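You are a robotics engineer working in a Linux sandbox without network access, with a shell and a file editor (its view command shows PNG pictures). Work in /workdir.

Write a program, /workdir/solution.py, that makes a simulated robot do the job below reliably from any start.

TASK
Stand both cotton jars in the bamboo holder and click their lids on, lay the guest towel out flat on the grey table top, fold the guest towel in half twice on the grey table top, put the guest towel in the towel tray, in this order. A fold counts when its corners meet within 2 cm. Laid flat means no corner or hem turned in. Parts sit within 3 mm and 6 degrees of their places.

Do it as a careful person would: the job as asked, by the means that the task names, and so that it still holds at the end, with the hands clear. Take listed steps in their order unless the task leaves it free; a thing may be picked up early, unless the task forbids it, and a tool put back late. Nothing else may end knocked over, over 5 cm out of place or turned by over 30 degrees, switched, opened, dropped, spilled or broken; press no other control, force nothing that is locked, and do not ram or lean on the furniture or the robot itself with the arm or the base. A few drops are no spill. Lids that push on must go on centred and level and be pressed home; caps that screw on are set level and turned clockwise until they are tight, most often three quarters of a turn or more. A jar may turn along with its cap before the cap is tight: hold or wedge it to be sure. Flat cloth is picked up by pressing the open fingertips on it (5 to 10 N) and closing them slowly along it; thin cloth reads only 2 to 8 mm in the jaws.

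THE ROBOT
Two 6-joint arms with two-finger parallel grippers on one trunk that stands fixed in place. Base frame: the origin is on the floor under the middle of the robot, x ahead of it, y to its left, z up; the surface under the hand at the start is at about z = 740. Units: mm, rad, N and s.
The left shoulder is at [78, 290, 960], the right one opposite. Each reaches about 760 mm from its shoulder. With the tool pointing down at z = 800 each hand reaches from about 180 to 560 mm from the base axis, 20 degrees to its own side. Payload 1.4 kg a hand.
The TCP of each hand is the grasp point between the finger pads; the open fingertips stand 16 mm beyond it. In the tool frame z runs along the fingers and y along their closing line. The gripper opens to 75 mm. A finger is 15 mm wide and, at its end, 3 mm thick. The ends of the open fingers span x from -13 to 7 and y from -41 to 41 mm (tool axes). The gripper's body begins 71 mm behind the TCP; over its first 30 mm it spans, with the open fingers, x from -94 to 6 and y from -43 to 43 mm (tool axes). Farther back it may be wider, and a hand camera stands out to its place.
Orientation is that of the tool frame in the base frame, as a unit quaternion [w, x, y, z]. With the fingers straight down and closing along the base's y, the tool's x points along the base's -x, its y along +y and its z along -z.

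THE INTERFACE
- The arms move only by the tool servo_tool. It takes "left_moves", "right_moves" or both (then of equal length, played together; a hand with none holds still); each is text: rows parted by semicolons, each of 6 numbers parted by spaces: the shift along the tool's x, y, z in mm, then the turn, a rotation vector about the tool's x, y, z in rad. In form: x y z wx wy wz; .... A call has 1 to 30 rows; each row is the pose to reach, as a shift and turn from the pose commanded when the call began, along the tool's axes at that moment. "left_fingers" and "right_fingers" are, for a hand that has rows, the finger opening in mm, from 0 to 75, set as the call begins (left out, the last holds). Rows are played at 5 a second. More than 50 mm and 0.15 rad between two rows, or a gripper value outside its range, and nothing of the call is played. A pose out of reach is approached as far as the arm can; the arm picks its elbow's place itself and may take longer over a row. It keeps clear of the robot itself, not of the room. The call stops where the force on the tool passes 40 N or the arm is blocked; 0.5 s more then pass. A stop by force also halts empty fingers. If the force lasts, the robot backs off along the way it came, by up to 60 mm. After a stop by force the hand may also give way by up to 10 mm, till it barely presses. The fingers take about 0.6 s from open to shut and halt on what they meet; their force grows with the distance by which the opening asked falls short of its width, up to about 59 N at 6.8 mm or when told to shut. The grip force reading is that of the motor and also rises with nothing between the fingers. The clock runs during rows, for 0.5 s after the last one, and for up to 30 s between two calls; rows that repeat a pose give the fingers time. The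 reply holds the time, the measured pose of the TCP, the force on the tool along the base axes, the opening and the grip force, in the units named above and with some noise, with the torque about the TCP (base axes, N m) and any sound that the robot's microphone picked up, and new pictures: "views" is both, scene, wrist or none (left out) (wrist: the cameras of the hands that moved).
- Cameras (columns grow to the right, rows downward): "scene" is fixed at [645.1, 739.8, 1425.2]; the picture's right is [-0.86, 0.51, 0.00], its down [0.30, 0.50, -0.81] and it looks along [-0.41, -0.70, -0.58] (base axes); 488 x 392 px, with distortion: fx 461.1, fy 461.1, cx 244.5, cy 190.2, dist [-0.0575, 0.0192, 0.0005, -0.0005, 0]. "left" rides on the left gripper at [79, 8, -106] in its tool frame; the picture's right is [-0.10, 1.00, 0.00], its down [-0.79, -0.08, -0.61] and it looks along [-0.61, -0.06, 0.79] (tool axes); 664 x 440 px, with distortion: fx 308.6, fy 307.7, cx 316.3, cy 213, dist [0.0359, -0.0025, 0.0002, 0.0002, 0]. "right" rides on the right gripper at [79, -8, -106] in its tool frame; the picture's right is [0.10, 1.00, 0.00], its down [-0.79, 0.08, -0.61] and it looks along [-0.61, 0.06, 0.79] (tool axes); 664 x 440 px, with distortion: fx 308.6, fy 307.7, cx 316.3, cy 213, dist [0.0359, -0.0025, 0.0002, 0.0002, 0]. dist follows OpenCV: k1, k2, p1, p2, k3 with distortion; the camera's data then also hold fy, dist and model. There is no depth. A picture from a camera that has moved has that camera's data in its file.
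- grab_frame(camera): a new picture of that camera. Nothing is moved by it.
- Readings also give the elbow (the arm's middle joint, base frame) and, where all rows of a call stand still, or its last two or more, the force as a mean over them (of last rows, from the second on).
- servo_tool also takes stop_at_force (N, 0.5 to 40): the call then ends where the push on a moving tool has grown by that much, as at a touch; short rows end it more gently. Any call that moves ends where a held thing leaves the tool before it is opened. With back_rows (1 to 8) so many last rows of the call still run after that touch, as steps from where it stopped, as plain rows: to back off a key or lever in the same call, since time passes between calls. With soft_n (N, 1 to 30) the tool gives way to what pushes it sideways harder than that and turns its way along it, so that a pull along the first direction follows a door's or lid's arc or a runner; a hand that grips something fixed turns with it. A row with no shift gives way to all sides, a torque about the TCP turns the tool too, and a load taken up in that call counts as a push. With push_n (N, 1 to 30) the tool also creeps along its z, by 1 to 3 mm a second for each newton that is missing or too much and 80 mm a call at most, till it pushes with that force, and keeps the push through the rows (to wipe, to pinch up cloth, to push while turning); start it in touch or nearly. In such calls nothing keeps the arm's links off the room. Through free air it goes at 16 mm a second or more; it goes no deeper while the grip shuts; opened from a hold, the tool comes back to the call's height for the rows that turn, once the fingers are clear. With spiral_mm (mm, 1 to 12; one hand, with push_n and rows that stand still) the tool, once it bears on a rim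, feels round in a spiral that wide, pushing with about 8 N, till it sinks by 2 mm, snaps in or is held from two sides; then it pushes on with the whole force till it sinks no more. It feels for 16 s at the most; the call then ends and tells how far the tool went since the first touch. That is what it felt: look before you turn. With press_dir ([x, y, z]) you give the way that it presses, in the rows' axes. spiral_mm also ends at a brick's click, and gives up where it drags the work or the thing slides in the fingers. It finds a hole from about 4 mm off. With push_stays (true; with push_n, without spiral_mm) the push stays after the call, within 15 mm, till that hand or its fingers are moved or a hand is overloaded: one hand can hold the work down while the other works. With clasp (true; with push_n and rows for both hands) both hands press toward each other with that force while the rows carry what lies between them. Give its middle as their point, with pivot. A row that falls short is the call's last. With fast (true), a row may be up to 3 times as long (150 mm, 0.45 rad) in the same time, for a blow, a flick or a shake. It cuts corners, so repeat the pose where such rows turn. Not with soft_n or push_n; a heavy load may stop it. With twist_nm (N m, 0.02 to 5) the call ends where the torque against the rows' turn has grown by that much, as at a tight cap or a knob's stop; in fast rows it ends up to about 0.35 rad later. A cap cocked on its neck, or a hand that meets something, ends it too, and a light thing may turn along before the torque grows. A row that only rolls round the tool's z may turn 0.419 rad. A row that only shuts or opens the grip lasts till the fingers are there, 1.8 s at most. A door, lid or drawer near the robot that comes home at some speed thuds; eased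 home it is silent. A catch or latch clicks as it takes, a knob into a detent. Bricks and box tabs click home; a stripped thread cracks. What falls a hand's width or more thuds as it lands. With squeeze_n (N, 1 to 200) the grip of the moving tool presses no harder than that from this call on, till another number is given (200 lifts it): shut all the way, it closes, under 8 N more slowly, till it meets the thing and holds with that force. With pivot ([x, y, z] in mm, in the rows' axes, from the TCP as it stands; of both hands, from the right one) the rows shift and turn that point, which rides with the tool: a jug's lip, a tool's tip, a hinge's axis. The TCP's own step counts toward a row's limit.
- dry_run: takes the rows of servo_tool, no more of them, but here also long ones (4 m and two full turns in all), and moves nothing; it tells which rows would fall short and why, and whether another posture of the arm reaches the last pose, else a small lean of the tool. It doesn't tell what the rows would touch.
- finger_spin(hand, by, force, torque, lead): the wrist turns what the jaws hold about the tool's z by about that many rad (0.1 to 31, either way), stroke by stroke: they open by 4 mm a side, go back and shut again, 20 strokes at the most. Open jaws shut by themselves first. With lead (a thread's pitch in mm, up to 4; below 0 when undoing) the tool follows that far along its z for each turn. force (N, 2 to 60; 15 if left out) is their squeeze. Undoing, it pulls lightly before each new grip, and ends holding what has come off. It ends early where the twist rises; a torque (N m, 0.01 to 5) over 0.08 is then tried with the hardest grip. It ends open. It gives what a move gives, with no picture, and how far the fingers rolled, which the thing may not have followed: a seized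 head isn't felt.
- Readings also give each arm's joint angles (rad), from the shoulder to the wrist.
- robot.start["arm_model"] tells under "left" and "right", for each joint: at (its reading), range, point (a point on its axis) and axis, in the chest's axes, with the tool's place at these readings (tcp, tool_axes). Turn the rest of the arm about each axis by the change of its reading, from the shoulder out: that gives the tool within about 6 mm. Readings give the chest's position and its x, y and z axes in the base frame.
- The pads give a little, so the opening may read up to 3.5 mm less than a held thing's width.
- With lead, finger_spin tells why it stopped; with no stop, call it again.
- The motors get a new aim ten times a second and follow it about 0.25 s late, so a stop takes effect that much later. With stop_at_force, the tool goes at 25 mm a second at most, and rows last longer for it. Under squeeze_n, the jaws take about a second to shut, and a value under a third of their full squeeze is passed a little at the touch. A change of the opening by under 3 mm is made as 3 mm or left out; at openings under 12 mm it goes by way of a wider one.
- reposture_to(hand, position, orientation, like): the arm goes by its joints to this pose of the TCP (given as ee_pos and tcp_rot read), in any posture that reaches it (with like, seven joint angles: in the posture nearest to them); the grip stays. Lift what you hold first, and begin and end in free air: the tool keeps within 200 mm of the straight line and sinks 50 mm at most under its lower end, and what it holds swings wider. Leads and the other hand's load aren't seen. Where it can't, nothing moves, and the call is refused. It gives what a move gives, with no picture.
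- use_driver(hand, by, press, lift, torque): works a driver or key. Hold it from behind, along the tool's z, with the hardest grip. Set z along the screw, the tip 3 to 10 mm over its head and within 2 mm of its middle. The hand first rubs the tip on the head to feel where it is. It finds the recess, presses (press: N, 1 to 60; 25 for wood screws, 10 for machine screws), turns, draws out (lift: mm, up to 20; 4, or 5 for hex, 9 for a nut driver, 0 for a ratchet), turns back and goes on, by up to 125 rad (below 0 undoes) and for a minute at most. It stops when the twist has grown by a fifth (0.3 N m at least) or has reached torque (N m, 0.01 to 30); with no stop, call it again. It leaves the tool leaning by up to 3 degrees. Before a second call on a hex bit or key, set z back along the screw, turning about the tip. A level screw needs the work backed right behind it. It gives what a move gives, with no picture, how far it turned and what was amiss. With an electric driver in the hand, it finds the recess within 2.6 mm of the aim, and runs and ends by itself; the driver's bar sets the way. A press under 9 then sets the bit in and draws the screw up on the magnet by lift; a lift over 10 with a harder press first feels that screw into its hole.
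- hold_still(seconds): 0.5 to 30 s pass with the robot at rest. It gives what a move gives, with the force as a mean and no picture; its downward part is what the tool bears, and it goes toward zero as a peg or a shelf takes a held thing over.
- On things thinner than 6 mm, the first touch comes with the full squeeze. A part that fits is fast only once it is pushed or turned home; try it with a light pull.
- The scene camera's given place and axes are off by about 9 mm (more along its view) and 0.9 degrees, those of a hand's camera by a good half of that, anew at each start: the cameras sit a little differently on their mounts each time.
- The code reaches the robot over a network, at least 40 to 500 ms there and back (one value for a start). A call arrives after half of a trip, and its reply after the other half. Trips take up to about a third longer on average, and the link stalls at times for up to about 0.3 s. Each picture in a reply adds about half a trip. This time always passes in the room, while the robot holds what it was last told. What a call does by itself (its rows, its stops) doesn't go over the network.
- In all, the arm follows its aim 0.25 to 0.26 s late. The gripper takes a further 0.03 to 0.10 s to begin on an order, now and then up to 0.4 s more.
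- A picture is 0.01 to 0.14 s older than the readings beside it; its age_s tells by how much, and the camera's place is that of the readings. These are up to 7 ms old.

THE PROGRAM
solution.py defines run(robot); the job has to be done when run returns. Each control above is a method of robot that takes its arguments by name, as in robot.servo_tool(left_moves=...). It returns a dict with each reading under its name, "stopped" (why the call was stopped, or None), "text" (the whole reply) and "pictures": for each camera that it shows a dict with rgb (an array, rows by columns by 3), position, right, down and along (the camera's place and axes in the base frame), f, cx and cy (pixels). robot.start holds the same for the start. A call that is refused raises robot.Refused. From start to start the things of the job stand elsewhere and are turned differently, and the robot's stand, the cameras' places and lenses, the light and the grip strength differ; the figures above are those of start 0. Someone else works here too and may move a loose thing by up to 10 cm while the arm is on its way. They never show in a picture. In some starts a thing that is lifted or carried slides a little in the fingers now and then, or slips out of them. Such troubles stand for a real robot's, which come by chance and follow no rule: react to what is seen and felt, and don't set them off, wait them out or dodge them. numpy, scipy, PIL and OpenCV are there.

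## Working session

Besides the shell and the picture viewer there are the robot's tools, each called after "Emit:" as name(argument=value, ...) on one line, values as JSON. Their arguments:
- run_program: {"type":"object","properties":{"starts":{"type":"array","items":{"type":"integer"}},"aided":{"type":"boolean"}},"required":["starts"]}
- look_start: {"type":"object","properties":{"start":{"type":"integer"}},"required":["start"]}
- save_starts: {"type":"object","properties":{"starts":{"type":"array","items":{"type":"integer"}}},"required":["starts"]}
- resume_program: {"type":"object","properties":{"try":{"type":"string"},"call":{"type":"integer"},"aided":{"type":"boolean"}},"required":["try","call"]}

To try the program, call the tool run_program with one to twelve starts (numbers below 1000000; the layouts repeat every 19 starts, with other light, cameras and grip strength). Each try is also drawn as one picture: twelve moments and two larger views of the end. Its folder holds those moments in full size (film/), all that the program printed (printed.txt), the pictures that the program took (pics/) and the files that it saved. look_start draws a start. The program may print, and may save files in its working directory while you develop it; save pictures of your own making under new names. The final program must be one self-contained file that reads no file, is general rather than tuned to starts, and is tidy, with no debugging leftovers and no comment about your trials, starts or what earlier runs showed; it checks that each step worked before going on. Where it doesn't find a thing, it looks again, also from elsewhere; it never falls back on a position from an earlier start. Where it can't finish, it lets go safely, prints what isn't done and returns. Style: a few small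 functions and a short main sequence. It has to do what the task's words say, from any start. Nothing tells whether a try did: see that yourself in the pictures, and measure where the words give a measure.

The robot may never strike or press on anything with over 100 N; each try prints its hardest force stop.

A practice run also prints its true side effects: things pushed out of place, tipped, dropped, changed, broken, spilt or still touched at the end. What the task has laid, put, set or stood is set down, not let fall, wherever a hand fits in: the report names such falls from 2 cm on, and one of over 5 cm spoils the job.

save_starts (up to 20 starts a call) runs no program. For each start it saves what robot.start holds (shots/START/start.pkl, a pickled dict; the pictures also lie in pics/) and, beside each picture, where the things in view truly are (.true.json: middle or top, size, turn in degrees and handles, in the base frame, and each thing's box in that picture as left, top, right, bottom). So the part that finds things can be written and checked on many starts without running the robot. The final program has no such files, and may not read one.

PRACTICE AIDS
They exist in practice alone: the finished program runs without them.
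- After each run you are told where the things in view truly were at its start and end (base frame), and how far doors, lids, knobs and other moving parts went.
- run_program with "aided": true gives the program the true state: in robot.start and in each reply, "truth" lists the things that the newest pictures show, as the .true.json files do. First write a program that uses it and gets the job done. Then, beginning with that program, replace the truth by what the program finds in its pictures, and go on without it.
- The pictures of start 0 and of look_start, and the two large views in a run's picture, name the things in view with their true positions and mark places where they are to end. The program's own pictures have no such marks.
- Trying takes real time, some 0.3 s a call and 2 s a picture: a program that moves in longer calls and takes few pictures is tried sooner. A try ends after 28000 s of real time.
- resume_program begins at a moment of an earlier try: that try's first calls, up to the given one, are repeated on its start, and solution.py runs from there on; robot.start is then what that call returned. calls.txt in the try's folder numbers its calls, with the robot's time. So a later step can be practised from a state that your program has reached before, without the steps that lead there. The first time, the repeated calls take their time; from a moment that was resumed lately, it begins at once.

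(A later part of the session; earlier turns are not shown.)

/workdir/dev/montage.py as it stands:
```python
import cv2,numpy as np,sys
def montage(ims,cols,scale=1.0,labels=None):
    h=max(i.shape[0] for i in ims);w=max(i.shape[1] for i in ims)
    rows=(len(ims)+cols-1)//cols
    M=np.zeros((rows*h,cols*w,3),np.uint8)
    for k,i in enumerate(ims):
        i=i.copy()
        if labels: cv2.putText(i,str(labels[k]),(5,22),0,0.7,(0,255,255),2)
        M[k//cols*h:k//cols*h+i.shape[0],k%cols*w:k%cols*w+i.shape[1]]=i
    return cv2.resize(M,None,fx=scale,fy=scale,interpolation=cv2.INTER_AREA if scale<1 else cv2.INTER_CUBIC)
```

```bash
cd /workdir; sed -n 420,809p src/p6_towel.py
```

```text
def spot_on(corner):
    return corner.place + PINCH_INSET * corner.inward


def trail(scene, station, arm):
    """Lift the towel by what one hand holds, and draw it out across the station."""
    end = station_points(station, arm.side * (LONG / 2 + 10), -40)
    starts = [station_points(station, -arm.side * across, -40) for across in range(280, -200, -20)]
    start = next(place for place in starts if scene.gap(at_height(place, TABLE)[None]) > 80
                 and carrying(scene, arm, at_height(place, TABLE + 490)) is not None)
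    bring(scene, {arm: [at_height((arm.place[:2] + start) / 2, TABLE + 300), at_height(start, TABLE + 490)]}, rest=2)
    bring(scene, {arm: [at_height(end, TABLE + max(40, 490 - length(start - end)))]})
    DBG("trailed", arm.opening, TRUE(arm))


def span_of(arms):
    return length(fingertips(arms[0].pose) - fingertips(arms[1].pose))


def spread(scene, station):
    """Lift the towel by both hands, stretch it between them and lay it down; tell where they let go."""
    arms = scene.rig.arms
    span = max(span_of(arms) - 20, 220)
    bring(scene, {arm: laying_way(station, arm, span)[:1] for arm in arms})
    while span < 490 and span - span_of(arms) < 20 and all(holds(arm) for arm in arms):
        span += 35
        bring(scene, {arm: laying_way(station, arm, span)[:1] for arm in arms}, step=12)
    span = span_of(arms)
    DBG("taut", span, [a.opening for a in arms], TRUE(*arms))
    bring(scene, {arm: laying_way(station, arm, span) for arm in arms})
    held = np.array([fingertips(arm.pose)[:2] for arm in arms])
    release(scene, *arms, opening=50)
    return held


def likely_corners(cloth, fresh):
    """Places to pinch, the likeliest to be a true corner first; a fresh heap is best taken where it sticks out."""
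    def promise(corner):
        return corner.flaw if corner.flaw < 2.5 and not fresh else 15 - length(corner.place - cloth.middle) / 30

    return [spot_on(corner) for corner in sorted(cloth.corners, key=promise)] + [cloth.middle]


def spread_from_heap(scene, station, spots, **options):
    """Hang the towel by one corner, take what then trails last, which is a corner too, and spread it by both."""
    if not pinch_first(scene, [{arm: place} for place in spots
                               for arm in sorted(scene.rig.arms, key=lambda arm: arm.distance(place))], **options):
        return None
    one, two = sorted(scene.rig.arms, key=holds, reverse=True)
    trail(scene, station, one)
    if not holds(one):
        return None
    cloth = see_towel(scene, station_points(station, two.side * 110, -40))
    corners = sorted(cloth.corners, key=lambda corner: corner.flaw - length(corner.place - one.place[:2]) / 12)
    return spread(scene, station) if pinch_first(scene, [{two: spot_on(corner)} for corner in corners]) else None


def spread_from_peak(scene, station, cloth, held):
    """The towel lies doubled along its diagonal: spread it by the upper free corner and that one's far neighbour."""
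    choices = []
    for peak in cloth.corners:
        other = held[length(held - peak.place).argmax()]
        if peak.flaw < 5 and off_segment(peak.place, *held) > 110:
            leg = max((about_z(angle)[:2, :2] @ peak.inward for angle in (-np.pi / 4, np.pi / 4)),
                      key=lambda leg: leg @ (other - peak.place))
            corner = cloth.corner_near(other, 75)
            places = sorted([spot_on(peak), other if corner is None else spot_on(corner)],
                            key=lambda place: -place @ left_of(station.away))
            DBG("peak", peak.place, peak.flaw, "shows %.3f" % cloth.edge_shows(peak.place, leg))
            choices.append((peak.flaw - 200 * cloth.edge_shows(peak.place, leg), dict(zip(scene.rig.arms, places))))
    return spread(scene, station) if pinch_first(scene, [choice for _, choice in sorted(choices, key=by_first)]) else None


def near_hem(cloth, station):
    """The ends of the towel's near side, if that is long and straight and the towel lies mostly open behind it."""
    box = cloth.box(station.away)
    along = unit(box[3] - box[2])
    course = unit(np.roll(cloth.outline, -3, 0) - np.roll(cloth.outline, 3, 0))
    side = cloth.outline[(course @ along > 0.85) & ((cloth.outline - box[2]) @ left_of(along) < 45)]
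    if cloth.share < 0.55 or len(side) < 140 or np.ptp(side @ along) < 325:
        return None
    ends = side[[(side @ along).argmin(), (side @ along).argmax()]]
    corners = [cloth.corner_near(end, 15, 4) for end in ends]
    return np.array([end if corner is None else corner.place for end, corner in zip(ends, corners)])


def spread_from_side(scene, station, ends, inward):
    """Pinch the top layer near both ends of a side, and spread the towel by these."""
    places = [end + 32 * (arm.side * unit(ends[1] - ends[0]) + inward) for arm, end in zip(scene.rig.arms, ends)]
    if pinch_first(scene, [dict(zip(scene.rig.arms, places))]):
        spread(scene, station)


def spread_from_hem(scene, station, ends):
    """Take the near hem by its ends, let the towel hang out and lay it down again."""
    span = length(ends[1] - ends[0]) - 2 * GRIP_INSET
    ways = {arm: laying_way(station, arm, span) for arm in scene.rig.arms}
    grips = plan_hem(scene, ends, {arm: way[[0, -1]] for arm, way in ways.items()}, station.away)
    if grips is None or not (grasp(scene, grips) or any(holds(arm) for arm in grips)):
        spread_from_side(scene, station, ends, left_of(unit(ends[1] - ends[0])))
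    elif all(holds(arm) for arm in grips):
        bring(scene, {arm: way[:1] for arm, way in ways.items()}, grips, rest=2)
        DBG("hanging", HANG(), TRUE(*ways))
        bring(scene, ways, grips)
        release(scene, *ways)


def flat_corners(cloth, station):
    """The towel's four corners, if it lies flat with its long sides across."""
    corners = [cloth.corner_near(place, 30, 4.5) for place in cloth.box(station.away)]
    if any(corner is None for corner in corners):
        return None
    places = np.array([corner.place for corner in corners])
    sides = length(places[[0, 2, 0, 1]] - places[[1, 3, 2, 3]])
    DBG("sides", sides, "share %.2f" % cloth.share, places.round().tolist())
    return places if cloth.share > 0.94 and (abs(sides - [LONG, LONG, SHORT, SHORT]) < [20, 20, 14, 14]).all() else None


def hands_off(scene):
    """Set down whatever cloth the hands still hold, and take them off it."""
    arms = [arm for arm in scene.rig.arms if holds(arm)]
    if arms:
        bring(scene, {arm: [at_height(fingertips(arm.pose), TABLE + 30)] for arm in arms})
    arms = [arm for arm in scene.rig.arms if arm.opening < 25]
    if arms:
        release(scene, *arms, opening=50)


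def lay_flat(scene, station, near, open_corner=None):
    """Spread the towel till it lies flat where it can be folded, and tell its corners."""
    held, hem_tries = None, 0
    if open_corner is not None:
        spots = [open_corner.place + inset * open_corner.axes.sum(0) for inset in (38, 55)]
        held, near = spread_from_heap(scene, station, spots, height=12, most=11), station.middle
    for count in range(ROUNDS):
        hands_off(scene)
        cloth = find_towel(scene, near); LIMIT()
        corners, ends, strip = flat_corners(cloth, station), near_hem(cloth, station), neat(cloth, station.away, STRIP)
        DBG("ROUND", count, "share %.2f" % cloth.share, "hem", ends is not None and ends.round().tolist())
        if corners is not None and plan_folds(scene, corners):
            return corners
        if ends is not None and hem_tries < 6:
            spread_from_hem(scene, station, ends)
            held, hem_tries = None, hem_tries + 1
        elif strip is not None and count % 3 == 0:
            spread_from_side(scene, station, strip[:2], unit(strip[2] - strip[0]))
            held = None
        elif held is not None and length(held[0] - held[1]) > 365:
            spread_from_peak(scene, station, cloth, held)
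            held = None
        else:
            held, hem_tries = spread_from_heap(scene, station, likely_corners(cloth, count == 0)), 0
        near = station.middle
    raise Failed("the towel would not lie flat")


# ---------------------------------------------------------------- folding the towel and putting it away

ROUNDS = 40
WING = 0.92
# A fold: how far from its corner the end is held, how high it is lifted, how far that draws the other end
# nearer, and the way down to that end in two stages, each after a look: how far short of it, and how high.
Fold = namedtuple("Fold", "inset top draw stages")
FIRST = Fold(GRIP_INSET, 165, 100, [[(115, 140), (60, 95), (32, 60)], [(10, 30), (0, 14)]])
SECOND = Fold(70, 230, 140, [[(192, 190), (132, 140)], [(77, 85)], [(46, 50), (26, 24)]])
STRIP, PACKET = (428, 150), (212, 152)
# The inner layer of the second fold comes out longer, so the first fold sets it back by so much at the end
# that will be lifted, and forward by so much at the other.
SET_BACK, SET_FORWARD = 13, 6
# The folded towel is pinched so far from its open end and from its hems, and the fingers shut in these steps.
PACKET_PINCH, PACKET_OPENINGS = (56, 63), [75, 55, 35, 0]
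# The hand's way when it lays the folded towel in the tray: how far from the tray's middle, how high, and the
# most and the least that it leans, so that the open end is laid outward.
TRAY_WAY = [(140, 215, 0.6, -0.3), (135, 160, 0.6, -0.3), (70, 115, 0.6, 0), (5, 75, 0.6, 0.3),
            (-30, 62, 0.6, 0.6), (-33, 24, 0.6, 0.6), (-33, 16, 0.15, 0.15)]
Move = namedtuple("Move", "cost arm grip goal")
# The corner where the four layers lie free, and the ways from there along the hems and along the open end.
OpenCorner = namedtuple("OpenCorner", "place axes")


def corner_again(view, place, axes, height):
    """Where a corner is now, as one view shows it near where it should be; None if it isn't there."""
    seen = Cloth([view], place, height).corner_at(place, np.array(axes))
    DBG("again", view.arm.name, place, seen is not None and np.array(axes) @ (seen - place))
    return seen


def plan_folds(scene, corners):
    """The grips for the first fold, and the way that the second one will go; None if either is out of reach."""
    away = left_of(unit(corners[3] - corners[2]))
    goals = {arm: [at_height(end - arm.side * GRIP_INSET * left_of(away) + deep * away, TABLE + height)
                   for deep, height in ((0, FIRST.top), (SHORT - FIRST.draw, 14))]
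             for arm, end in zip(scene.rig.arms, corners[2:])}
    first = plan_hem(scene, corners[2:], goals, away)
    second = first and plan_second_fold(scene, np.r_[corners[2:] + (SHORT - FIRST.draw) * away, corners[2:] + 40 * away])
    return second and (first, second.grip.inward)


def fold_once(scene, corners):
    """Lift the near hem, which draws the far one nearer, and lay it on that; tell the second fold's way, or None."""
    arms = scene.rig.arms
    grips, onward = plan_folds(scene, corners)
    if not grasp(scene, grips):
        return None
    bring(scene, {arm: [at_height(grip.edge, TABLE + FIRST.top)] for arm, grip in grips.items()}, grips, step=18)
    far = corners[:2] + FIRST.draw * unit(corners[2:] - corners[:2])
    for stage in FIRST.stages:
        DBG("stage", TRUE(*arms))
        along = unit(far[1] - far[0])
        far = [corner_again(view, place, (view.arm.side * along, -left_of(along)), 3)
               for view, place in zip(scene.rig.views(*arms), far)]
        if any(place is None for place in far):
            return None
        along = unit(far[1] - far[0])
        goals = [end + arm.side * FIRST.inset * along - in_jaws(arm) * left_of(along)
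                 + (SET_BACK if arm.side * along @ onward > 0 else SET_FORWARD) * onward for arm, end in zip(arms, far)]
        bring(scene, {arm: [at_height(goal - short * left_of(along), TABLE + height) for short, height in stage]
                      for arm, goal in zip(arms, goals)}, grips, step=15)
    DBG("over", TRUE(*arms))
    brought = all(holds(arm) for arm in arms)
    curls = {arm: tips_at(at_height(goal + (in_jaws(arm) - 12) * left_of(along), TABLE + 6), arm.aim[:3, :3])
             for arm, goal in zip(arms, goals)}
    release(scene, *arms)
    if not brought:
        return None
    pat(scene, curls)
    return onward


def in_jaws(arm):
    """How much of a hem lies beyond the fingertips; it is more when they hold it doubled."""
    return 11 if arm.opening < 3 else 28


def plan_second_fold(scene, strip, onward=np.zeros(2)):
    """The easiest way to lay one end of a strip, given by its corners with the hems' first, on the other."""
    plans = []
    for start, end in (strip[:2], strip[1::-1]):
        along = unit(end - start)
        across = left_of(along) * np.sign(left_of(along) @ (strip[2] - strip[0]))
        goal = end - SECOND.draw * along
        lift = along @ onward >= 0 and plan_lift(scene, OpenCorner(goal, np.array([-along, across])))
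        for arm in scene.rig.arms if lift else ():
            for grip in itertools.islice(plan_bite(scene, arm, start, SECOND.inset * across, along, 2), 5):
                top, end = (carrying(scene, arm, at_height(place + grip.aside, TABLE + height), grip)
                            for place, height in ((start + 40 * along, SECOND.top), (goal - 22 * along, 24)))
                if top is None or end is None:
                    break
                plans.append(Move(np.arccos(-end[2, 2]) + 2 * slant(grip, end) + lift.cost, arm, grip, goal))
    return min(plans, key=by_first, default=None)


def fold_again(scene, strip, onward):
    """Lay one end of the folded towel on the other; tell whether it got there."""
    plan = plan_second_fold(scene, strip, onward)
    if plan is None:
        DBG("no second fold")
        return False
    rig, (_, arm, grip, goal) = scene.rig, plan
    scene.park(rig.other(arm))
    if not grasp(scene, {arm: grip}):
        return False
    bring(scene, {arm: [at_height(grip.edge + ahead * grip.inward, TABLE + height)
                        for ahead, height in ((25, 100), (40, SECOND.top))]}, {arm: grip}, step=18)
    for stage in SECOND.stages:
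        DBG("stage", arm.opening, TRUE(arm))
        seen = corner_again(rig.views(arm)[0], goal, (-grip.inward, unit(grip.aside)), 11)
        goal = goal if seen is None else seen
        bring(scene, {arm: [at_height(goal + WING * grip.aside - short * grip.inward, TABLE + height)
                            for short, height in stage]}, {arm: grip}, step=15)
    DBG("over", arm.opening, TRUE(arm), 'lean %.0f' % np.degrees(np.arccos(-arm.pose[2, 2])))
    brought = holds(arm)
    rig.stay([arm], 3, fingers=28)
    rig.move({arm: [shifted(arm.aim, at_height(0.4 * up * grip.inward, up)) for up in (15, 35, 70)]}, step=10)
    return brought


def neat(cloth, away, size):
    """The corners of the rectangle round the folded towel, if it fills that and has about a size."""
    box = cloth.box(away)
    sides = np.sort(length(box[0] - box[1:3]))[::-1]
    fill = cloth.share * LONG * SHORT / sides.prod()
    DBG("box", box.round().tolist(), sides, "fill %.2f" % fill, REL(away))
    return box if fill > 0.82 and (abs(sides - size) < [24, 19]).all() else None


def open_corner(box, toward_it):
    """That corner of the rectangle round the folded towel which lies most in a direction."""
    at = (box @ toward_it).argmax()
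    return OpenCorner(box[at], unit(box[np.argsort(-length(box - box[at]))[1:3]] - box[at]))


def fold_twice(scene, station, corners):
    """Fold the flat towel twice, looking at each fold; tell its open corner, if there is one, and whether it is neat."""
    onward = fold_once(scene, corners)
    if onward is None:
        return None, False
    DBG("FOLD1")
    strip = neat(see_towel(scene, corners[2:].mean(0) + 115 * station.away, 8), station.away, STRIP)
    if strip is None or not fold_again(scene, strip, onward):
        return None, False
    DBG("FOLD2")
    cloth = see_towel(scene, strip.mean(0), 12)
    corner = open_corner(cloth.box(station.away), onward + station.away)
    CLOSE(corner)
    return corner, neat(cloth, station.away, PACKET) is not None


def into_tray(scene, arm, lie, spin, tilt, aside):
    """The poses that lay the hanging towel in the tray, its closed end first; None if they are out of reach."""
    middle, way = scene.one("tray").place[:2] + aside * left_of(lie), []
    for ahead, height, most, least in TRAY_WAY:
        pose = tips_at(at_height(middle + ahead * lie, TABLE + height), aimed(heading(lie) + spin, tilt))
        way.append(leaned(scene, arm, pose, lie, np.arange(most, least - 0.01, -0.3)))
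        if way[-1] is None:
            return None
    return way


def plan_lift(scene, corner, further=0):
    """The hand and pinch that take the folded towel near its open corner, and their way into the tray."""
    tray, inward, (deep, wide) = scene.one("tray"), corner.axes[0], np.add(PACKET_PINCH, further)
    arm = min(scene.rig.arms, key=lambda arm: arm.distance(tray.place))
    place, aside = corner.place + [deep, wide] @ corner.axes, left_of(inward) @ corner.axes[1] * (wide - PACKET[1] / 2)
    lies = sorted((tray.pose[:2, 1], -tray.pose[:2, 1]), key=lambda lie: lie @ (tray.place - arm.foot)[:2])
    for tilt, spin in itertools.product(CLOTH_TILTS[:11], (np.pi / 2, -np.pi / 2)):
        pose = tips_at(at_height(place, TABLE + 9), aimed(heading(inward) + spin, tilt))
        grip = Grip(abs(tilt), [pose] * len(PACKET_OPENINGS), PACKET_OPENINGS, 9, heading(inward) + spin, tilt)
        for lie in lies if fits(scene, arm, grip) else ():
            way = into_tray(scene, arm, lie, spin, tilt, aside)
            if way:
                return Move(abs(tilt), arm, grip, way)
    return None


def pick_up(scene, corner):
    """Pinch the folded towel till the jaws hold all four layers; tell the plan for that, or None."""
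    for further in ((0, 0), (5, 12), (10, 24)):
        plan = plan_lift(scene, corner, further)
        if plan is None:
            DBG("no lift")
            continue
        scene.park(scene.rig.other(plan.arm))
        if grasp(scene, {plan.arm: plan.grip}) and plan.arm.opening > FOUR_LAYERS:
            return plan
        smooth_out(scene, plan.arm, plan.grip.poses[0], (35, 55, 73))
        DBG("put back", REL())
    return None


def put_away(scene, corner):
    """Carry the folded towel into the tray; tell its open corner, and whether it lies within the rim and still neat."""
    rig, tray = scene.rig, scene.one("tray")
    scene.search(tray)
    plan = pick_up(scene, corner)
    if plan is None:
        return corner, False
    _, arm, grip, way = plan
    bring(scene, {arm: [at_height(fingertips(grip.poses[0])[:2] + ahead * corner.axes[0], TABLE + height)
                        for ahead, height in ((40, 100), (60, 215))]}, {arm: grip}, step=18)
    DBG("hanging", arm.opening, REL())
    rig.move({arm: arm.swing(arm.aim, way[0])}, step=22, rest=4)
    rig.move({arm: way[1:-2]}, step=15)
    rig.move({arm: way[-2:]}, step=8)
    DBG("down", arm.opening, REL())
    outward = unit((fingertips(way[-1]) - fingertips(way[0]))[:2])
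    smooth_out(scene, arm, way[-1], (35, 55, 70), 0.3 * outward)
    DBG("TRAY")
    cloth = see_towel(scene, tray.place[:2], 18)
    beyond = outside("tray", carry(inverse(tray.pose), np.insert(cloth.outline, 2, 0, -1))).max()
    corner = open_corner(cloth.box(outward), outward + left_of(outward) * (left_of(corner.axes[0]) @ corner.axes[1]))
    DBG("beyond", beyond)
    CLOSE(corner)
    return corner, neat(cloth, outward, PACKET) is not None and beyond < 0


def do_towel(scene):
    """Flatten and fold the towel and put it in the tray, beginning anew wherever a step comes out wrong."""
    heap = scene.one("towel")
    scene.things.remove(heap)
    near, corner = heap.place[:2], None
    for _ in range(8):
        station = find_station(scene)
        corner, good = fold_twice(scene, station, lay_flat(scene, station, near, corner))
        if good:
            corner, good = put_away(scene, corner)
        if good and ENOUGH():
            return
        near = station.middle
    raise Failed("the towel would not fold neatly")
```

```bash
cd /workdir; cat dev/e42.py; cat dev/logwrap.py
```

```text
def Q(tag, arm, along, hand):
    T = true_towel()[0][ORDER]; f = fingertips(arm.pose)
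    M = np.array([along, hand * left_of(along)])
    P = np.c_[(T - T[0])[:, :2] @ M.T, T[:, 2] - TABLE]
    DBG('%-6s op %.1f z %3.0f end %s' % (tag, arm.opening, f[2] - TABLE, (M @ (T[0] - f)[:2]).round()), str(P.round().astype(int).tolist()).replace(' ', ''), 'max %.0f' % length(T[:, None, :2] - T[:, :2]).max())
def rolled(place, inward, spin, tilt, roll):
    return tips_at(place, turn(at_height(-roll * left_of(inward), 0)) @ aimed(heading(inward) + spin, tilt))
def transfer(scene, corner, middle, lies, floor0, floor1, V):
    rig, arm = scene.rig, scene.rig.arms[1]; inward, across = corner.axes; hand = np.sign(left_of(inward) @ across)
    edge = corner.place + V['wide'] * across; found = None
    pin = at_height(edge + V['deep'] * inward, TABLE + floor0 + V['rise'] - 1.5); widths = np.maximum(V['ws'], 10); rolls = np.arcsin(np.minimum(V['rise'] / widths, V['most']))
    for tilt, spin, lie, less in itertools.product(CLOTH_TILTS[:7], (np.pi / 2, -np.pi / 2), lies, (1, .8, .6)):
        poses = [rolled(pin - w / 2 * at_height(np.cos(r) * inward, np.sin(r)), inward, spin, tilt, r) for w, r in zip(widths, rolls)]
        grip = Grip(0, poses, V['ws'], V['F'], heading(inward) + spin, tilt, edge, 16 + floor0, inward, V['wide'] * across)
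        way = [[rolled(at_height(middle - a * lie + hand * left_of(lie) * (V['wide'] - 76), TABLE + floor1 + h), lie, spin, tilt, r * rolls[-1] * less + more) for more in (0, 0.15, 0.3, 0.45)] for a, h, r in V['way']]
        way = [next((p for p in ps if possible(scene, arm, p)), ps[0]) for ps in way]
        if not found and fits(scene, arm, grip) and all(possible(scene, arm, p) for p in way): found = grip, way, lie, spin, less
    if not found: DBG('no plan'); return None
    grip, way, lie, spin, less = found; DBG('plan', np.degrees(grip.tilt), spin, lie, less)
    Q('before', arm, inward, hand)
    grasp(scene, {arm: grip}); Q('lifted', arm, inward, hand); snap('l', arm)
    at = fingertips(arm.pose)[:2]
    rig.move({arm: [rolled(at_height(at + a * inward, TABLE + floor0 + h), inward, spin, grip.tilt, r * rolls[-1]) for a, h, r in V['up']]}, step=15, rest=2)
    Q('hang', arm, inward, hand); SNAP('h', arm)
    rig.move({arm: arm.swing(arm.aim, way[0])}, step=22, rest=4); Q('over', arm, lie, hand)
    rig.move({arm: way[1:3]}, step=12); Q('touch', arm, lie, hand)
    rig.move({arm: way[3:]}, step=10); Q('down', arm, lie, hand); SNAP('d', arm)
    n = way[-1][:3, 1] * np.sign(way[-1][2, 1]); last = shifted(way[-1], n * 11)
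    rig.move({arm: [last]}, rest=2, fingers=32); Q('open', arm, lie, hand)
    rig.move({arm: [backed(last, 50), shifted(backed(last, 70), 20 * UP)]}, step=10); Q('end', arm, lie, hand)
    return lie, hand
def run(robot):
    global ORDER
    rig, scene = restore('052_start28'); V = dict(BASE, **variant(VARIANTS)); tray = scene.one('tray')
    box = np.array([[508.0, 37.0], [500.0, -177.0], [347.0, 43.0], [339.0, -171.0]])
    corner = open_corner(box, np.array([1, -1.])); ORDER = np.argsort(true_towel()[0][:, 2]); scene.park(rig.arms[0])
    spots = [(tray.place[:2] + [5, 0], (tray.pose[:2, 1], -tray.pose[:2, 1]), 6), (np.array([420., -60]), (np.array([0, 1.]), np.array([1., 0])), 0)]
    floor = 0
    for k in range(V['n']):
        middle, lies, floor1 = spots[k % 2]
        got = transfer(scene, corner, middle, lies, floor, floor1, V)
        if got is None: break
        (lie, hand), floor = got, floor1
        view = scene.look({rig.arms[1]: scene.viewpoint(rig.arms[1], at_height(middle, TABLE), 360)}, room=60, fingers=75); snap('e', rig.arms[1])
        cloth = Cloth(view, middle, 12 + floor); corner = open_corner(cloth.box(lie), -lie - hand * left_of(lie)); neat(cloth, lie, PACKET)
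        T = true_towel()[0][:, :2]
        if length(T[:, None] - T).max() > 45: break
BASE = dict(deep=45, wide=50, ws=[66, 52, 39, 27, 0], rise=17, most=0.66, F=7, n=1, up=[(20, 90, 0.7), (50, 160, 0.3), (70, 215, 0)],
            way=[(-112, 215, 0), (-108, 178, 0), (-50, 130, 0.3), (15, 75, 0.7), (55, 30, 1), (62, 9, 1)])
VARIANTS = [dict(rise=12.5, F=8, n=3, deep=58, ws=[75, 60, 46, 33, 22, 0], way=[(-97, 205, 0), (-93, 168, 0), (-45, 125, 0.2), (10, 72, 0.5), (45, 30, 0.6), (50, 9, 0.6)])]


# ---------------------------------------------------------------- DEV ONLY
import pickle, time, traceback, os, glob
np.set_printoptions(precision=1, suppress=True, linewidth=200)
def _load(folder):
    L = pickle.load(open(folder + '/log.pkl', 'rb'))
    return L
def _pics(folder, r):
    r = dict(r)
    if r.get('pictures'):
        r['pictures'] = {k: dict(v, rgb=cv2.imread('%s/pics/%s' % (folder, v['file']))[..., ::-1].copy()) for k, v in r['pictures'].items()}
    return r
class Logged:
    def __init__(s, robot, folder=None, upto=0):
        s.robot = robot; s.log = []; s.n = 0; s.folder = folder; s.old = _load(folder)[:upto + 1] if folder else []
        s.Refused = robot.Refused if robot else ValueError; s.t0 = time.time()
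        s.start = _pics(folder, s.old[0][2]) if folder else robot.start
        s.keep('start', {}, s.start)
    def keep(s, name, k, r):
        r = dict(r); s.last = r
        if r.get('pictures'):
            if len(s.log) < len(s.old): r['pictures'] = s.old[len(s.log)][2]['pictures']
            else:
                r['pictures'] = {c: dict({a: b for a, b in p.items() if a != 'rgb'}, sum=int(p['rgb'][::7, ::7].sum())) for c, p in r['pictures'].items()}
        s.log.append((name, k, r))
    def __getattr__(s, name):
        def call(**k):
            if len(s.log) < len(s.old): r = _pics(s.folder, s.old[len(s.log)][2])
            elif s.robot is None: raise KeyboardInterrupt
            else: r = getattr(s.robot, name)(**k)
            s.keep(name, k, r); return r
        return call
    def save(s): pickle.dump(s.log, open('log.pkl', 'wb'))
_run = run
def run(robot):
    global LOG
    LOG = Logged(robot, *RESUME)
    try: _run(LOG)
    except Exception as e: open('err.txt', 'w').write(traceback.format_exc()); print(repr(e)[:100], [f.name for f in traceback.extract_tb(e.__traceback__)][2:8])
    finally: LOG.save(); 'SCENE' in globals() and save_state(); print('calls', len(LOG.log), 'clock', LOG.last.get('clock'), 'real %.0f' % (time.time() - LOG.t0))
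RESUME = ()
def DBG(*a):
    with open('dbg.txt', 'a') as f: print('[%d]' % (len(LOG.log) - 1), *['%.1f' % x if isinstance(x, float) else x for x in a], file=f)
def NEWS():
    r = LOG.last
    return {k: r[k] for k in r if k not in LOG.start and k not in ('truth',) and 'mean force' not in k and 'joints allow' not in k and 'so far' not in k} or ''
def true_towel():
    """the towel's own corners, in the program's frame"""
    seen = dict(SEEN)
    for _, _, r in LOG.log:
        for t in r.get('truth') or []: seen[t['name']] = t
    if 'guest towel' not in seen or 'towel tray' not in seen or 'bamboo holder' not in seen: return None
    A = np.array([seen[n]['centre'][:2] for n in ('bamboo holder', 'towel tray')]); B = np.array([SCENE.one(k).place[:2] for k in ('holder', 'tray')])
    R = about_z(heading(B[1] - B[0]) - heading(A[1] - A[0]))
    return (np.array(seen['guest towel']['own_corners']) - np.r_[A.mean(0), 0]) @ R.T + np.r_[B.mean(0), 0], seen['guest towel']['lies_open']
def TRUE(*arms):
    t = true_towel()
    if t is None: return ''
    return ' '.join([str(t[0].round().astype(int).tolist()).replace(' ', ''), str(t[1])] + ['%s%s' % (a.name[0], str(fingertips(a.pose).round().astype(int).tolist()).replace(' ', '')) for a in arms])
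def SHOW(views, cloth):
    g = cloth.grid; tot = 0; w = 1e-6
    for v in views:
        im = []
        for c in range(3):
            x, s = v.from_above(v.picture['rgb'][..., c] / v.arm.white[c], g, TABLE + 2); im.append(x)
        tot = tot + np.dstack(im) * s[..., None] ** 8; w = w + s[..., None] ** 8
    im = np.ascontiguousarray(np.clip(tot / w * 210, 0, 255).astype(np.uint8)[..., ::-1])
    for p, h in zip(cloth.outline, cloth.hidden): im[tuple(g.index(p).round().astype(int).clip(0, len(im) - 1)[::-1])] = (255, 0, 255) if h else (0, 0, 0)
    im = np.ascontiguousarray(im.swapaxes(0, 1)[::-1, ::-1])
    px = lambda p: (len(im) - 1 - g.index(p)[::-1]).round().astype(int).tolist()
    for c in cloth.corners:
        cv2.line(im, px(c.place), px(c.place + 45 * c.inward), (0, 255, 255), 1); cv2.putText(im, '%.1f' % c.flaw, px(c.place - 25 * c.inward), 0, 0.4, (0, 0, 0))
    t = true_towel()
    if t:
        for k, p in enumerate(t[0]): cv2.circle(im, px(p), 2, (0, 0, 255), -1); cv2.putText(im, str(k), px(p + 6), 0, 0.4, (0, 0, 255))
    cv2.imwrite('top_%03d.png' % (len(LOG.log) - 1), im)
    DBG('seen', len(views), 'views', TRUE())
def variant(table):
    for k in range(1000):
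        try: os.mkdir('/workdir/tmp/queue/%d' % k)
        except FileExistsError: continue
        print('variant', k, table[k % len(table)]); DBG('variant', table[k % len(table)]); return table[k % len(table)]
def restore(run):
    """scene as at the end of a logged run, from its saved state"""
    global SCENE
    st = pickle.load(open('/workdir/runs/%s/state.pkl' % run, 'rb'))
    rig = Rig(LOG); SCENE = Scene(rig)
    for a, d in zip(rig.arms, st['arms']): a.errors, a.mount, a.white = d
    for k, p, s in st['things']: t = Thing(k, p); t.seat = s; SCENE.things.append(t)
    global SEEN; SEEN = st['truth']
    return rig, SCENE
SEEN = {}
def save_state(path='state.pkl'):
    seen = dict(SEEN)
    for _, _, r in LOG.log:
        for t in r.get('truth') or []: seen[t['name']] = t
    pickle.dump(dict(arms=[(a.errors, a.mount, a.white) for a in SCENE.rig.arms], things=[(t.kind, t.pose, t.seat) for t in SCENE.things], truth=seen), open(path, 'wb'))
def SNAP(tag, *arms):
    r = LOG.grab_frame(camera='scene')
    p = r['pictures']['scene']
    cv2.imwrite('snap_%03d_%s.png' % (len(LOG.log) - 1, tag), p['rgb'][..., ::-1])
    DBG(tag, TRUE(*arms))
def REL(away=None):
    t = true_towel()
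    if t is None: return ''
    T = t[0]; o = T[np.argmin(T[:, 2])]
    d = lambda a, b: int(round(length((T[a] - T[b])[:2])))
    return 'REL %s short %d %d long %d %d diag %d %d open %.2f' % (str([[int(round(v)) for v in (p - [o[0], o[1], 740])] for p in T]).replace(' ', ''), d(0, 1), d(2, 3), d(1, 2), d(0, 3), d(0, 2), d(1, 3), t[1])
def HANG():
    t = true_towel()
    if t is None: return ''
    T = t[0]; top = np.argsort(-T[:, 2])[:2]
    return 'lengths %s' % [int(length(T[k] - T[k ^ 1])) for k in sorted(top, key=lambda k: -T[k, 1])]
class TimeUp(Exception): pass
BUDGET, AGAIN = 1e9, 0
def LIMIT():
    if time.time() - LOG.t0 > BUDGET: raise TimeUp
def ENOUGH():
    DBG('SUCCESS'); return time.time() - LOG.t0 > AGAIN
def snap(tag, arm):
    if not SNAPS: return
    r = LOG.grab_frame(camera=arm.name)
    cv2.imwrite('snap_%03d_%s.png' % (len(LOG.log), tag), r['pictures'][arm.name]['rgb'][..., ::-1])
SNAPS = True
def view_from(scene, place, direction, distance=250):
    best = None
    for arm in scene.rig.arms:
        for swerve in np.radians(np.arange(-105, 106, 15)):
            pose = scene.viewpoint(arm, place, distance, swerve)
            if pose is not None:
                off = unit((pose @ arm.mount)[:3, 3] - place)
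                score = off @ unit(at_height(direction, 1.6))
                if best is None or score > best[0]: best = score, arm, pose, off
    if best is None: return None
    _, arm, pose, off = best
    scene.park(scene.rig.other(arm))
    v = scene.look({arm: pose}, room=60, fingers=75)[0]
    DBG('CLOSE', arm.name, 'place', place, 'dir', 100 * direction, 'off', 100 * off, 'cam', twist_of(v.camera).round(5).tolist(), TRUE())
    return v
def CLOSE(corner):
    DBG('CORNER', corner.place.round(1).tolist(), corner.axes.round(3).tolist())
    view_from(SCENE, at_height(corner.place + [70, 50] @ corner.axes, TABLE + 12), np.array([1e-3, 0]), 250)
    view_from(SCENE, at_height(corner.place + [0, 30] @ corner.axes, TABLE + 12), -2 * unit([1, 0.5] @ corner.axes), 220)
```

```bash
cd /workdir; cat dev/lay2.py; ls dev; grep -h -E "CLOSE|CORNER" runs/074_start4[0-9]/dbg.txt | cut -c1-330 | head -12
```

```text
"""python3 dev/lay2.py GLOB: F1 offsets and F2/tray offsets by layer; u inward along hems, v inward along the open end"""
import sys,glob,re,json,numpy as np
def rel(l): return np.array(json.loads(re.search(r'REL (\[\[.*?\]\])',l).group(1)),float)
def box(l): return np.array(json.loads(re.search(r'box (\[\[.*?\]\])',l).group(1)),float)
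def fmt(P): return ' '.join('(%3d,%3d,%2d)'%tuple(np.round(p)) for p in P)
def spread(P): return max(np.hypot(*(a-b)[:2]) for a in P for b in P)
unit=lambda v:v/np.hypot(*v)
ALL={}
for d in sorted(sum([glob.glob('/workdir/runs/%s*'%r) for r in sys.argv[1:]],[])):
    try: L=open(d+'/dbg.txt').read().split('\n')
    except OSError: continue
    state=None;F1=None;lifted='';var=''
    for l in L:
        t=l.split('] ',1)[-1];c=l.split(']')[0][1:]
        if t.startswith('variant'): var=t[8:70]
        if t.startswith(('FOLD1','FOLD2','TRAY')): state=t[:5].strip()
        if t.startswith('ROUND'): state=None
        if t.startswith('lifted') and 'tilt' in t: lifted=t.split('[[')[0][7:]
        if t.startswith('seen') and '[[' in t: absolute=np.array(json.loads(re.search(r'(\[\[.*?\]\])',t).group(1)),float)
        if t.startswith('box') and 'REL' in t and state=='FOLD1': F1=rel(t);A1=absolute;B1=box(t);state=None
        elif t.startswith('box') and 'REL' in t and state in('FOLD2','TRAY') and F1 is not None:
            P=rel(t);B=box(t)
            if state=='FOLD2':
                if spread(P)>70: print(d.split('/')[-1],c,'bad',int(spread(P)));state=None;continue
                rest=[0,1] if P[[0,1],2].sum()<P[[2,3],2].sum() else [2,3]
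                rest.sort(key=lambda k:F1[k,2]);order=[rest[0],rest[1],3-rest[1],3-rest[0]]
                u=unit((F1[order[3]]-F1[order[0]])[:2]);v=np.array([-u[1],u[0]]);v*=np.sign(v@(B1.mean(0)-A1[:,:2].mean(0)));hand=np.sign(u[0]*v[1]-u[1]*v[0]);axes=np.array([u,v])
                G=np.c_[F1[:,:2]@axes.T,F1[:,2]][order];a=G[1]-G[0];b=(G[2]-G[3])*[-1,1,1]
                head='%-12s @%3s F1 rest(%3d,%3d) lift(%3d,%3d)'%(d.split('/')[-1].replace('start',''),c,a[0],a[1],b[0],b[1])
            else:
                far=B[np.argsort(np.hypot(*(B-absolute[:,:2].mean(0)).T))];u=unit(far[2]-far[0]);axes=np.array([u,hand*np.array([-u[1],u[0]])]);head=' '*46
            Q=np.c_[(P[:,:2]-P[order[0],:2])@axes.T,P[:,2]][order]
            print(head,'%-5s %s max %2d d %3d %s'%(state,fmt(Q[1:]),spread(Q),Q[3,0]-Q[2,0],lifted),var if state=='FOLD2' else '');ALL.setdefault(state,[]).append(Q[1:]);state=None
for k,v in ALL.items(): print(k,len(v),'median',fmt(np.median(v,0)),'mad',fmt(1.48*np.median(abs(v-np.median(v,0)),0)))
base.py
both.sh
build.sh
cal.py
cal0.py
calls.py
cam.py
collect.py
e1.py
e10.py
e11.py
e12.py
e13.py
e14.py
e15.py
e16.py
e17.py
e18.py
e19.py
e2.py
e20.py
e21.py
e22.py
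e23.py
e24.py
e25.py
e3.py
e30.py
e31.py
e32.py
e33.py
e34.py
e35.py
e36.py
e37.py
e38.py
e39.py
e4.py
e40.py
e41.py
e42.py
e5.py
e6.py
e7.py
e8.py
e9.py
edge.py
errfit.py
fitdims.py
fitset.py
forces.py
gripfit.py
kin0.py
lay.py
lay2.py
lg.py
lib8.py
logwrap.py
mkstate.py
mock.py
mock2.py
mock3.py
montage.py
p6_old.py
pair.sh
replay.py
showlog.py
snaps.py
stack.py
sum.py
three.sh
tops.py
tr.py
truepose.py
truepose2.py
tsurvey.py
vw.py
x1.py
x2.py
x3.py
x4.py
x5.py
[406] CORNER [486.4, -220.8] [[-0.037, 0.999], [-0.999, -0.037]]
[409] CLOSE right place [ 433.9 -152.7  752. ] dir [0.1 0. ] off [ 1.9 -2.6 99.9] cam [439.47844, -159.14772, 1000.02911, 1.03374, -2.73651, -0.53722] [[480,-216,745],[478,-221,750],[478,-216,756],[471,-200,772]] 0.26
[432] CORNER [513.6, -426.7] [[-0.988, 0.155], [-0.155, -0.988]]
[435] CLOSE right place [ 436.7 -465.3  752. ] dir [0.1 0. ] off [ 2.   2.5 99.9] cam [440.59213, -458.96696, 1002.30393, 2.63493, -0.78994, -0.12371] [[451,-413,749],[482,-423,752],[481,-418,758],[470,-423,772]] 0.23
[293] CORNER [496.5, -42.3] [[0.068, -0.998], [-0.998, -0.068]]
[296] CLOSE right place [ 451.4 -115.6  752. ] dir [0.1 0. ] off [ 2.1 -2.5 99.9] cam [455.75273, -121.31908, 1001.84998, 1.11046, -2.69762, -0.52846] [[482,-44,748],[486,-48,743],[489,-68,760],[484,-48,754]] 0.27
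[319] CORNER [510.1, -649.2] [[-0.996, -0.089], [-0.089, 0.996]]
[321] CLOSE right place [ 435.9 -605.7  752. ] dir [0.1 0. ] off [ 2.6  1.9 99.9] cam [440.98816, -598.97018, 1002.54006, 2.5061, -1.14533, -0.19892] [[499,-625,755],[498,-626,749],[473,-634,780],[492,-631,757]] 0.25
[292] CORNER [498.4, 51.2] [[-0.067, 0.998], [-0.998, -0.067]]
[295] CLOSE left place [443.8 117.6 752. ] dir [0.1 0. ] off [ 2.1  2.5 99.9] cam [448.73604, 124.82663, 1001.2795, 2.55362, -1.07276, -0.25129] [[477,49,744],[478,50,751],[495,63,757],[479,72,763]] 0.27
[331] CORNER [437.3, -199.5] [[-1.0, -0.027], [0.027, -1.0]]
[334] CLOSE right place [ 368.7 -251.4  752. ] dir [0.1 0. ] off [ 1.3 -3.  99.9] cam [370.88383, -258.88324, 1002.20554, 0.72699, -2.87021, -0.55953] [[427,-219,749],[391,-220,755],[394,-199,775],[391,-215,784]] 0.23
```

```bash
cd /workdir; sed -n 1,140p src/p3_vision.py
```

```text
# ---------------------------------------------------------------- pictures

# A finger's outline as the hand camera sees it, with the jaws wide open (tool frame).
FINGER = np.array([[6.3, 60, -48.8], [6, 45.1, -12.1], [5.8, 40.2, 16], [4.6, 37.9, 16],
                   [-5.1, 37.6, 15.2], [-17.5, 37.6, 1.4], [-45, 39.3, -30]])


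class View:
    """A hand camera's picture, with the reading of its arm."""

    def __init__(self, arm, picture, beside):
        self.arm, self.picture, self.beside = arm, picture, beside
        self.joints, self.opening = arm.joints, arm.opening

    @property
    def camera(self):
        return self.arm.truly(self.joints) @ self.arm.mount

    def pixels(self, points):
        """Where points given in the camera's frame show in the picture."""
        lens = self.picture
        x, y = np.moveaxis(points[..., :2] / np.maximum(points[..., 2:], 1.0), -1, 0)
        r2 = np.minimum(x * x + y * y, 3.0)
        gain = 1 + float(lens["dist"][0]) * r2 + float(lens["dist"][1]) * r2 * r2
        return np.stack([lens["f"] * x * gain + lens["cx"], lens["fy"] * y * gain + lens["cy"]], -1)

    @cached_property
    def layers(self):
        """Brightness and colour differences, with the table as white."""
        rgb = cv2.GaussianBlur(self.picture["rgb"].astype(np.float32), (0, 0), 0.7) / self.arm.white
        red, green, blue = cv2.split(rgb)
        light = (red + green + blue) / 3
        return {"light": light, "dark": -light, "either": light, "brown": red - blue, "green": 2 * (green - red),
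                "tint": cv2.GaussianBlur(2 * (green - red) / (light + 0.05), (0, 0), 1.0)}

    def coloured(self, name):
        light = self.layers["light"] + 0.05
        brown, green = self.layers["brown"] / light, self.layers["green"] / light
        if name == "bamboo":
            return (brown > 0.33) & (-green < 1.04 * brown) & (-green > 0.6 * brown)
        if name == "walnut":
            return (brown > 0.33) & (-green > 1.04 * brown)
        if name == "sage":
            return (green > 0.17) & (green < 0.58) & (brown > -0.36 * green) & (brown < 0)
        if name == "teal":
            return (green > 0.5) & (brown < -0.38 * green) & (brown > -0.9 * green)
        return (light > 0.6) & (abs(brown) < 0.07) & (abs(green) < 0.08)

    @cached_property
    def clear(self):
        """The pixels that neither this hand nor the other arm covers."""
        covered = np.zeros(self.picture["rgb"].shape[:2], np.uint8)
        to_camera = inverse(self.arm.mount)
        finger = np.vstack([FINGER, [[-45, 39, -70], [6, 62, -75]]]) - [0, (75 - self.opening) / 2, 0]
        for side in (1, -1):
            cv2.fillPoly(covered, [self.pixels(carry(to_camera, finger * [1, side, 1])).astype(np.int32)], 1)
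        covered[int(self.pixels(carry(to_camera, [6, 0, -60]))[1]) - 15:] = 1
        for point in carry(inverse(self.camera), self.beside):
            if point[2] > 60 and length(point[:2]) < 1.7 * point[2]:
                radius = 60 * self.picture["f"] * length(point) / point[2] ** 2
                cv2.circle(covered, self.pixels(point).astype(int).tolist(), int(radius), 1, -1)
        clear = cv2.dilate(covered, np.ones((11, 11), np.uint8)) == 0
        clear[:2] = clear[:, :2] = clear[:, -2:] = False
        return clear

    def without(self, things):
        """This view with the pixels left out that some things cover."""
        covered = np.zeros(self.clear.shape, np.uint8)
        for thing in things:
            near = carry(inverse(self.camera) @ thing.pose, drum(JAR_RADIUS + 2, (0, KINDS[thing.kind].height)))
            if near[:, 2].min() > 30:
                cv2.fillConvexPoly(covered, cv2.convexHull(self.pixels(near).astype(np.int32)), 1)
        view = copy.copy(self)
        view.layers, view.clear = self.layers, self.clear & (covered == 0)
        return view

    def from_above(self, image, grid, z):
        """An image of this view laid on a level plane, and how well each cell is seen (0: not at all)."""
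        camera = self.camera.astype(np.float32)
        rays = np.dstack([grid.places, np.full(grid.places.shape[:2], z, np.float32)]) - camera[:3, 3]
        points = rays @ camera[:3, :3]
        where = self.pixels(points).astype(np.float32)
        distance = length(rays)
        seen = cv2.remap(self.clear.astype(np.uint8), where, None, cv2.INTER_NEAREST) > 0
        seen &= (points[..., 2] > 30) & (-rays[..., 2] > 0.4 * distance)
        sharpness = -rays[..., 2] * 400 / distance**2
        return cv2.remap(image.astype(np.float32), where, None, cv2.INTER_LINEAR), seen * sharpness


class Grid:
    """Square cells on the table; rows run along y and columns along x."""

    def __init__(self, centre, reach, cell):
        steps = np.arange(-int(reach / cell), int(reach / cell) + 1) * cell
        self.cell = cell
        self.places = (np.dstack(np.meshgrid(steps, steps)) + np.asarray(centre)[:2]).astype(np.float32)

    def index(self, places):
        return (np.asarray(places)[..., :2] - self.places[0, 0]) / self.cell

    def read(self, image, places):
        return sample(image, self.index(places))


def sample(image, where):
    return map_coordinates(image, [where[..., 1], where[..., 0]], float, order=1)


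def table_white(pictures):
    """The colour that the table has for one camera."""
    rgb = np.vstack([p["rgb"][:170:4, ::4].reshape(-1, 3) for p in pictures]).astype(np.float32)
    light = rgb.mean(1, keepdims=True) + 1
    bright = light[:, 0] > np.percentile(light, 85)
    tint = np.median((rgb / light)[bright], 0)
    alike = (abs(rgb / light - tint).max(1) < 0.025) & (light[:, 0] > 0.7 * light[bright].min())
    return tint * np.median(light[alike])


# ---------------------------------------------------------------- shapes, and fitting them to pictures

def ring(radius, z, x=0.0):
    angles = np.linspace(0, 2 * np.pi, 48, endpoint=False)
    return np.c_[x + radius * np.cos(angles), radius * np.sin(angles), np.full(48, z)]


def slab(long, wide, heights):
    return np.array(list(itertools.product((-long / 2, long / 2), (-wide / 2, wide / 2), heights)))


def drum(radius, heights):
    return np.vstack([ring(radius, z) for z in heights])


JAR_RADIUS, JAR_HEIGHT = 24.5, 70.0
LID_PLUG, LID_TOP, KNOB_TOP = 6.0, 12.6, 28.0
POCKET_SPACING, POCKET_FLOOR, HOLDER_TOP = 43.0, 8.0, 20.0
JARS = ("green jar", "white jar")
LOOSE = JARS + ("lid",)
```

```bash
cd /workdir; cat dev/lg.py; for f in dev/x[1-5].py dev/edge.py dev/stack.py; do echo "== $f"; head -3 $f | cut -c1-200; done; ls -t tmp | head -30; ls runs/074_start40/pics | tail -8; python3 dev/lay2.py 074 | cut -c1-150
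```

```text
import pickle,glob,os,cv2,numpy as np,sys
sys.path.insert(0,'/workdir/dev')
from montage import montage
def link(folder):
    """names the picture files in a log"""
    f=folder+'/log.pkl';L=pickle.load(open(f,'rb'));todo=[p for _,_,r in L for p in (r.get('pictures') or {}).values() if 'file' not in p]
    if todo:
        S={int(cv2.imread(g)[::7,::7].sum()):os.path.basename(g) for g in glob.glob(folder+'/pics/*.png')}
        for p in todo: p['file']=S.get(p['sum'])
        pickle.dump(L,open(f,'wb'))
    return L
def rgb(folder,p): return cv2.imread(folder+'/pics/'+p['file'])[...,::-1].copy()
if __name__=='__main__':
    cols=int(sys.argv[1]);sc=float(sys.argv[2]);ims=[];lab=[]
    for a in sys.argv[3:]:
        run,idx=a.split('=',1);F='/workdir/runs/'+run;L=link(F)
        P=[(i,c,p) for i,(_,_,r) in enumerate(L) for c,p in (r.get('pictures') or {}).items()]
        for i,c,p in P:
            if eval(idx or '1'): ims.append(rgb(F,p)[...,::-1]);lab.append('%s:%d%s'%(run.split('start')[-1],i,c[0]))
    cv2.imwrite('/workdir/tmp/v.png',montage(ims,cols,sc,lab))
== dev/x1.py
def things(r,name): return [t for t in r['truth'] if t['name']==name]
def view_pose(h,T,d,tilt,spin=0):
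    az=azim(h,T);R=orient(az,np.radians(tilt),spin)
== dev/x2.py
def things(r,name): return [t for t in r['truth'] if t['name']==name]
def run(robot):
    b=Bot(robot);t0=time.time()
== dev/x3.py
def things(r,name): return [t for t in r['truth'] if t['name']==name]
def view_pose(h,T,d,tilt,spin=0):
    az=azim(h,T);R=orient(az+spin,np.radians(tilt))
== dev/x4.py
def pinch(b,h,P,R,op,push,squeeze,lift=50):
    b.go({h:[([P[0],P[1],790],R),([P[0],P[1],772],R)]},fingers=op,hold=1)
    b.move(h,[P[0],P[1],745],R,step=5,stop_at_force=5)
== dev/x5.py
def run(robot):
    b=CBot(robot);h='left'
    print(open('/workdir/dev/montage.py').read()[:20])
== dev/edge.py
from cam import *
from scipy.ndimage import map_coordinates
NOM={'left':(np.array([79.5,7.9,-105.7]),rv([-0.496,-0.548,1.602])),'right':(np.array([79.5,-7.9,-105.7]),rv([-0.533,-0.484,1.416]))}
== dev/stack.py
import cv2,numpy as np
a,b=cv2.imread('/workdir/tmp/v1.png'),cv2.imread('/workdir/tmp/v.png');w=max(a.shape[1],b.shape[1])
cv2.imwrite('/workdir/tmp/v.png',np.vstack([np.pad(i,((0,0),(0,w-i.shape[1]),(0,0))) for i in (a,b)]))
v.png
queue
cur.py
t21.py
t20.py
src_ctx13
b.txt
a.txt
t43.py
t42.py
cv.py
t41.py
t40.py
src_ctx12
t14.py
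src_ctx11
t23.py
src_ctx10
t22.py
mock
src_ctx9
src_before_scoop
r5.py
r6.py
r4.py
r3.py
o1.txt
r2.py
rp
r1.py
461_right.json
461_right.png
482_left.json
482_left.png
482_right.json
482_right.png
486_right.json
486_right.png
074_40       @409 F1 rest( -3,  4) lift( 11, -2) FOLD2 ( -5,  2,10) (  0,  2,16) ( 16,  9,32) max 22 d  16 right tilt 25 rest 2 op 4.2  
                                               TRAY  (-32,  4,12) (-30, -1,18) (-20,  6,32) max 32 d  10 right tilt 8 rest 4 op 17.1  
074_42       @296 F1 rest( -5,  3) lift(  9,  0) FOLD2 ( -4,  4, 8) (  0,  2,14) ( 20, -2,20) max 25 d  20 right tilt 7 rest 2 op 4.8  
                                               TRAY  ( -1,  1,15) (  6, -4,17) ( 26, -6,40) max 27 d  19 right tilt 0 rest 3 op 15.1  
074_44       @295 F1 rest(  0,  0) lift(  4,  4) FOLD2 (  1, -1,11) ( 13,-18,17) ( 23, -2,23) max 23 d   9 left tilt 7 rest 1 op 4.9  
                                               TRAY  ( 35,  0,15) ( 33,-21,35) ( 36, -5,44) max 38 d   3 right tilt 18 rest 4 op 14.9  
074_47       @159 F1 rest( -6,  6) lift( 16, -2) FOLD2 ( -5,  7, 7) (-11,  4,12) ( -8, 16,23) max 17 d   2 right tilt 14 rest 3 op 5.2  
                                               TRAY  (-24,  6, 9) (-23, -4,13) (-28, 10,22) max 29 d  -5 right tilt 12 rest 3 op 15.7  
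074_47       @290 F1 rest( -4,  4) lift( 11,  0) FOLD2 ( -3,  5, 9) (  0,  1,13) ( 18, -1,20) max 22 d  18 right tilt 7 rest 1 op 4.3  
                                               TRAY  ( -6,  3,14) ( -1,  0,19) ( 20, -3,25) max 25 d  20 right tilt 6 rest 2 op 17.5  
074_49       @249 F1 rest(  0,  1) lift( 14, -2) FOLD2 ( -1,  1,10) ( -1,  5,15) ( 17, -4,21) max 20 d  17 left tilt 7 rest 1 op 5.8  
074_49       @444 F1 rest( -2,  7) lift( 13, -5) FOLD2 ( -4,  6,10) ( -4, -5,16) ( 18, -2,24) max 23 d  22 left tilt 7 rest 2 op 5.0  
                                               TRAY  ( -6,  4,16) ( -1, -8,17) ( 23, -8,29) max 31 d  24 right tilt 0 rest 2 op 16.2  
074_54       @233 F1 rest( -2,  1) lift(  0, -3) FOLD2 ( -2,  2, 8) ( -8, -9,15) (  7, -5,20) max 15 d  15 right tilt 7 rest 1 op 8.9  
                                               TRAY  ( 11,-18,14) (  7,-27,20) ( 28,-30,30) max 41 d  20 right tilt 6 rest 4 op 15.6  
074_54       @417 F1 rest(  0, -2) lift( 28, -5) FOLD2 (  1, -3, 9) ( 16,-16,13) ( 21, -2,30) max 22 d   4 right tilt 7 rest 1 op 5.0  
                                               TRAY  ( 12,-10,14) ( 26,-24,23) ( 26,-13,31) max 35 d   0 right tilt 6 rest 2 op 17.3  
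074_55       @159 F1 rest(  0, -1) lift( 11,  4) FOLD2 (  0, -1,11) (  2, -5,17) ( 23, -8,23) max 24 d  20 left tilt 7 rest 1 op 4.6  
                                               TRAY  ( -7, 78,10) (-16, 70,21) ( -9, 63,61) max 78 d   7 right tilt 0 rest 4 op 15.1  
074_55       @349 F1 rest( -6,  0) lift( 13, -5) FOLD2 ( -6, -1, 9) ( -6, -1,14) ( 12,  7,22) max 19 d  18 left tilt 7 rest 2 op 4.9  
                                               TRAY  (-27, -2,23) (-24, -4,29) ( -8, -2,35) max 27 d  15 right tilt 0 rest 3 op 15.1  
074_57       @327 F1 rest( -6,  2) lift( 14, -5) FOLD2 ( -6,  5, 9) (  0, -3,15) (  2,  6,26) max 10 d   1 right tilt 25 rest 3 op 5.1  
                                               TRAY  (  0,-11,15) ( 10,-20,19) (  9,-15,25) max 22 d  -1 right tilt 8 rest 4 op 17.1  
074_58       @245 F1 rest( -7,  4) lift( 17, -9) FOLD2 ( -7,  6,11) ( -1,-10,16) (  6,  4,23) max 17 d   6 right tilt 7 rest 1 op 4.3  
                                               TRAY  (-27,-15,12) (-26,-27,18) (-19,-15,31) max 37 d   6 right tilt 0 rest 2 op 15.5  
074_58       @426 F1 rest( -5,  6) lift( 18, -4) FOLD2 ( -5,  5,11) (  0, -4,14) ( 25, 12,42) max 31 d  25 right tilt 7 rest 0 op 4.3  
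                                               TRAY  (  0, -8,16) (  4,-15,16) ( 27, -5,32) max 27 d  23 right tilt 0 rest 2 op 16.6  
FOLD2 14 median ( -4,  3,10) (  0, -3,15) ( 17, -1,23) mad (  3,  4, 1) (  2,  8, 1) (  8,  6, 4)
TRAY 13 median ( -6,  0,14) ( -1, -8,19) ( 20, -5,31) mad ( 25,  9, 3) ( 22, 12, 3) ( 16, 11, 6)
```

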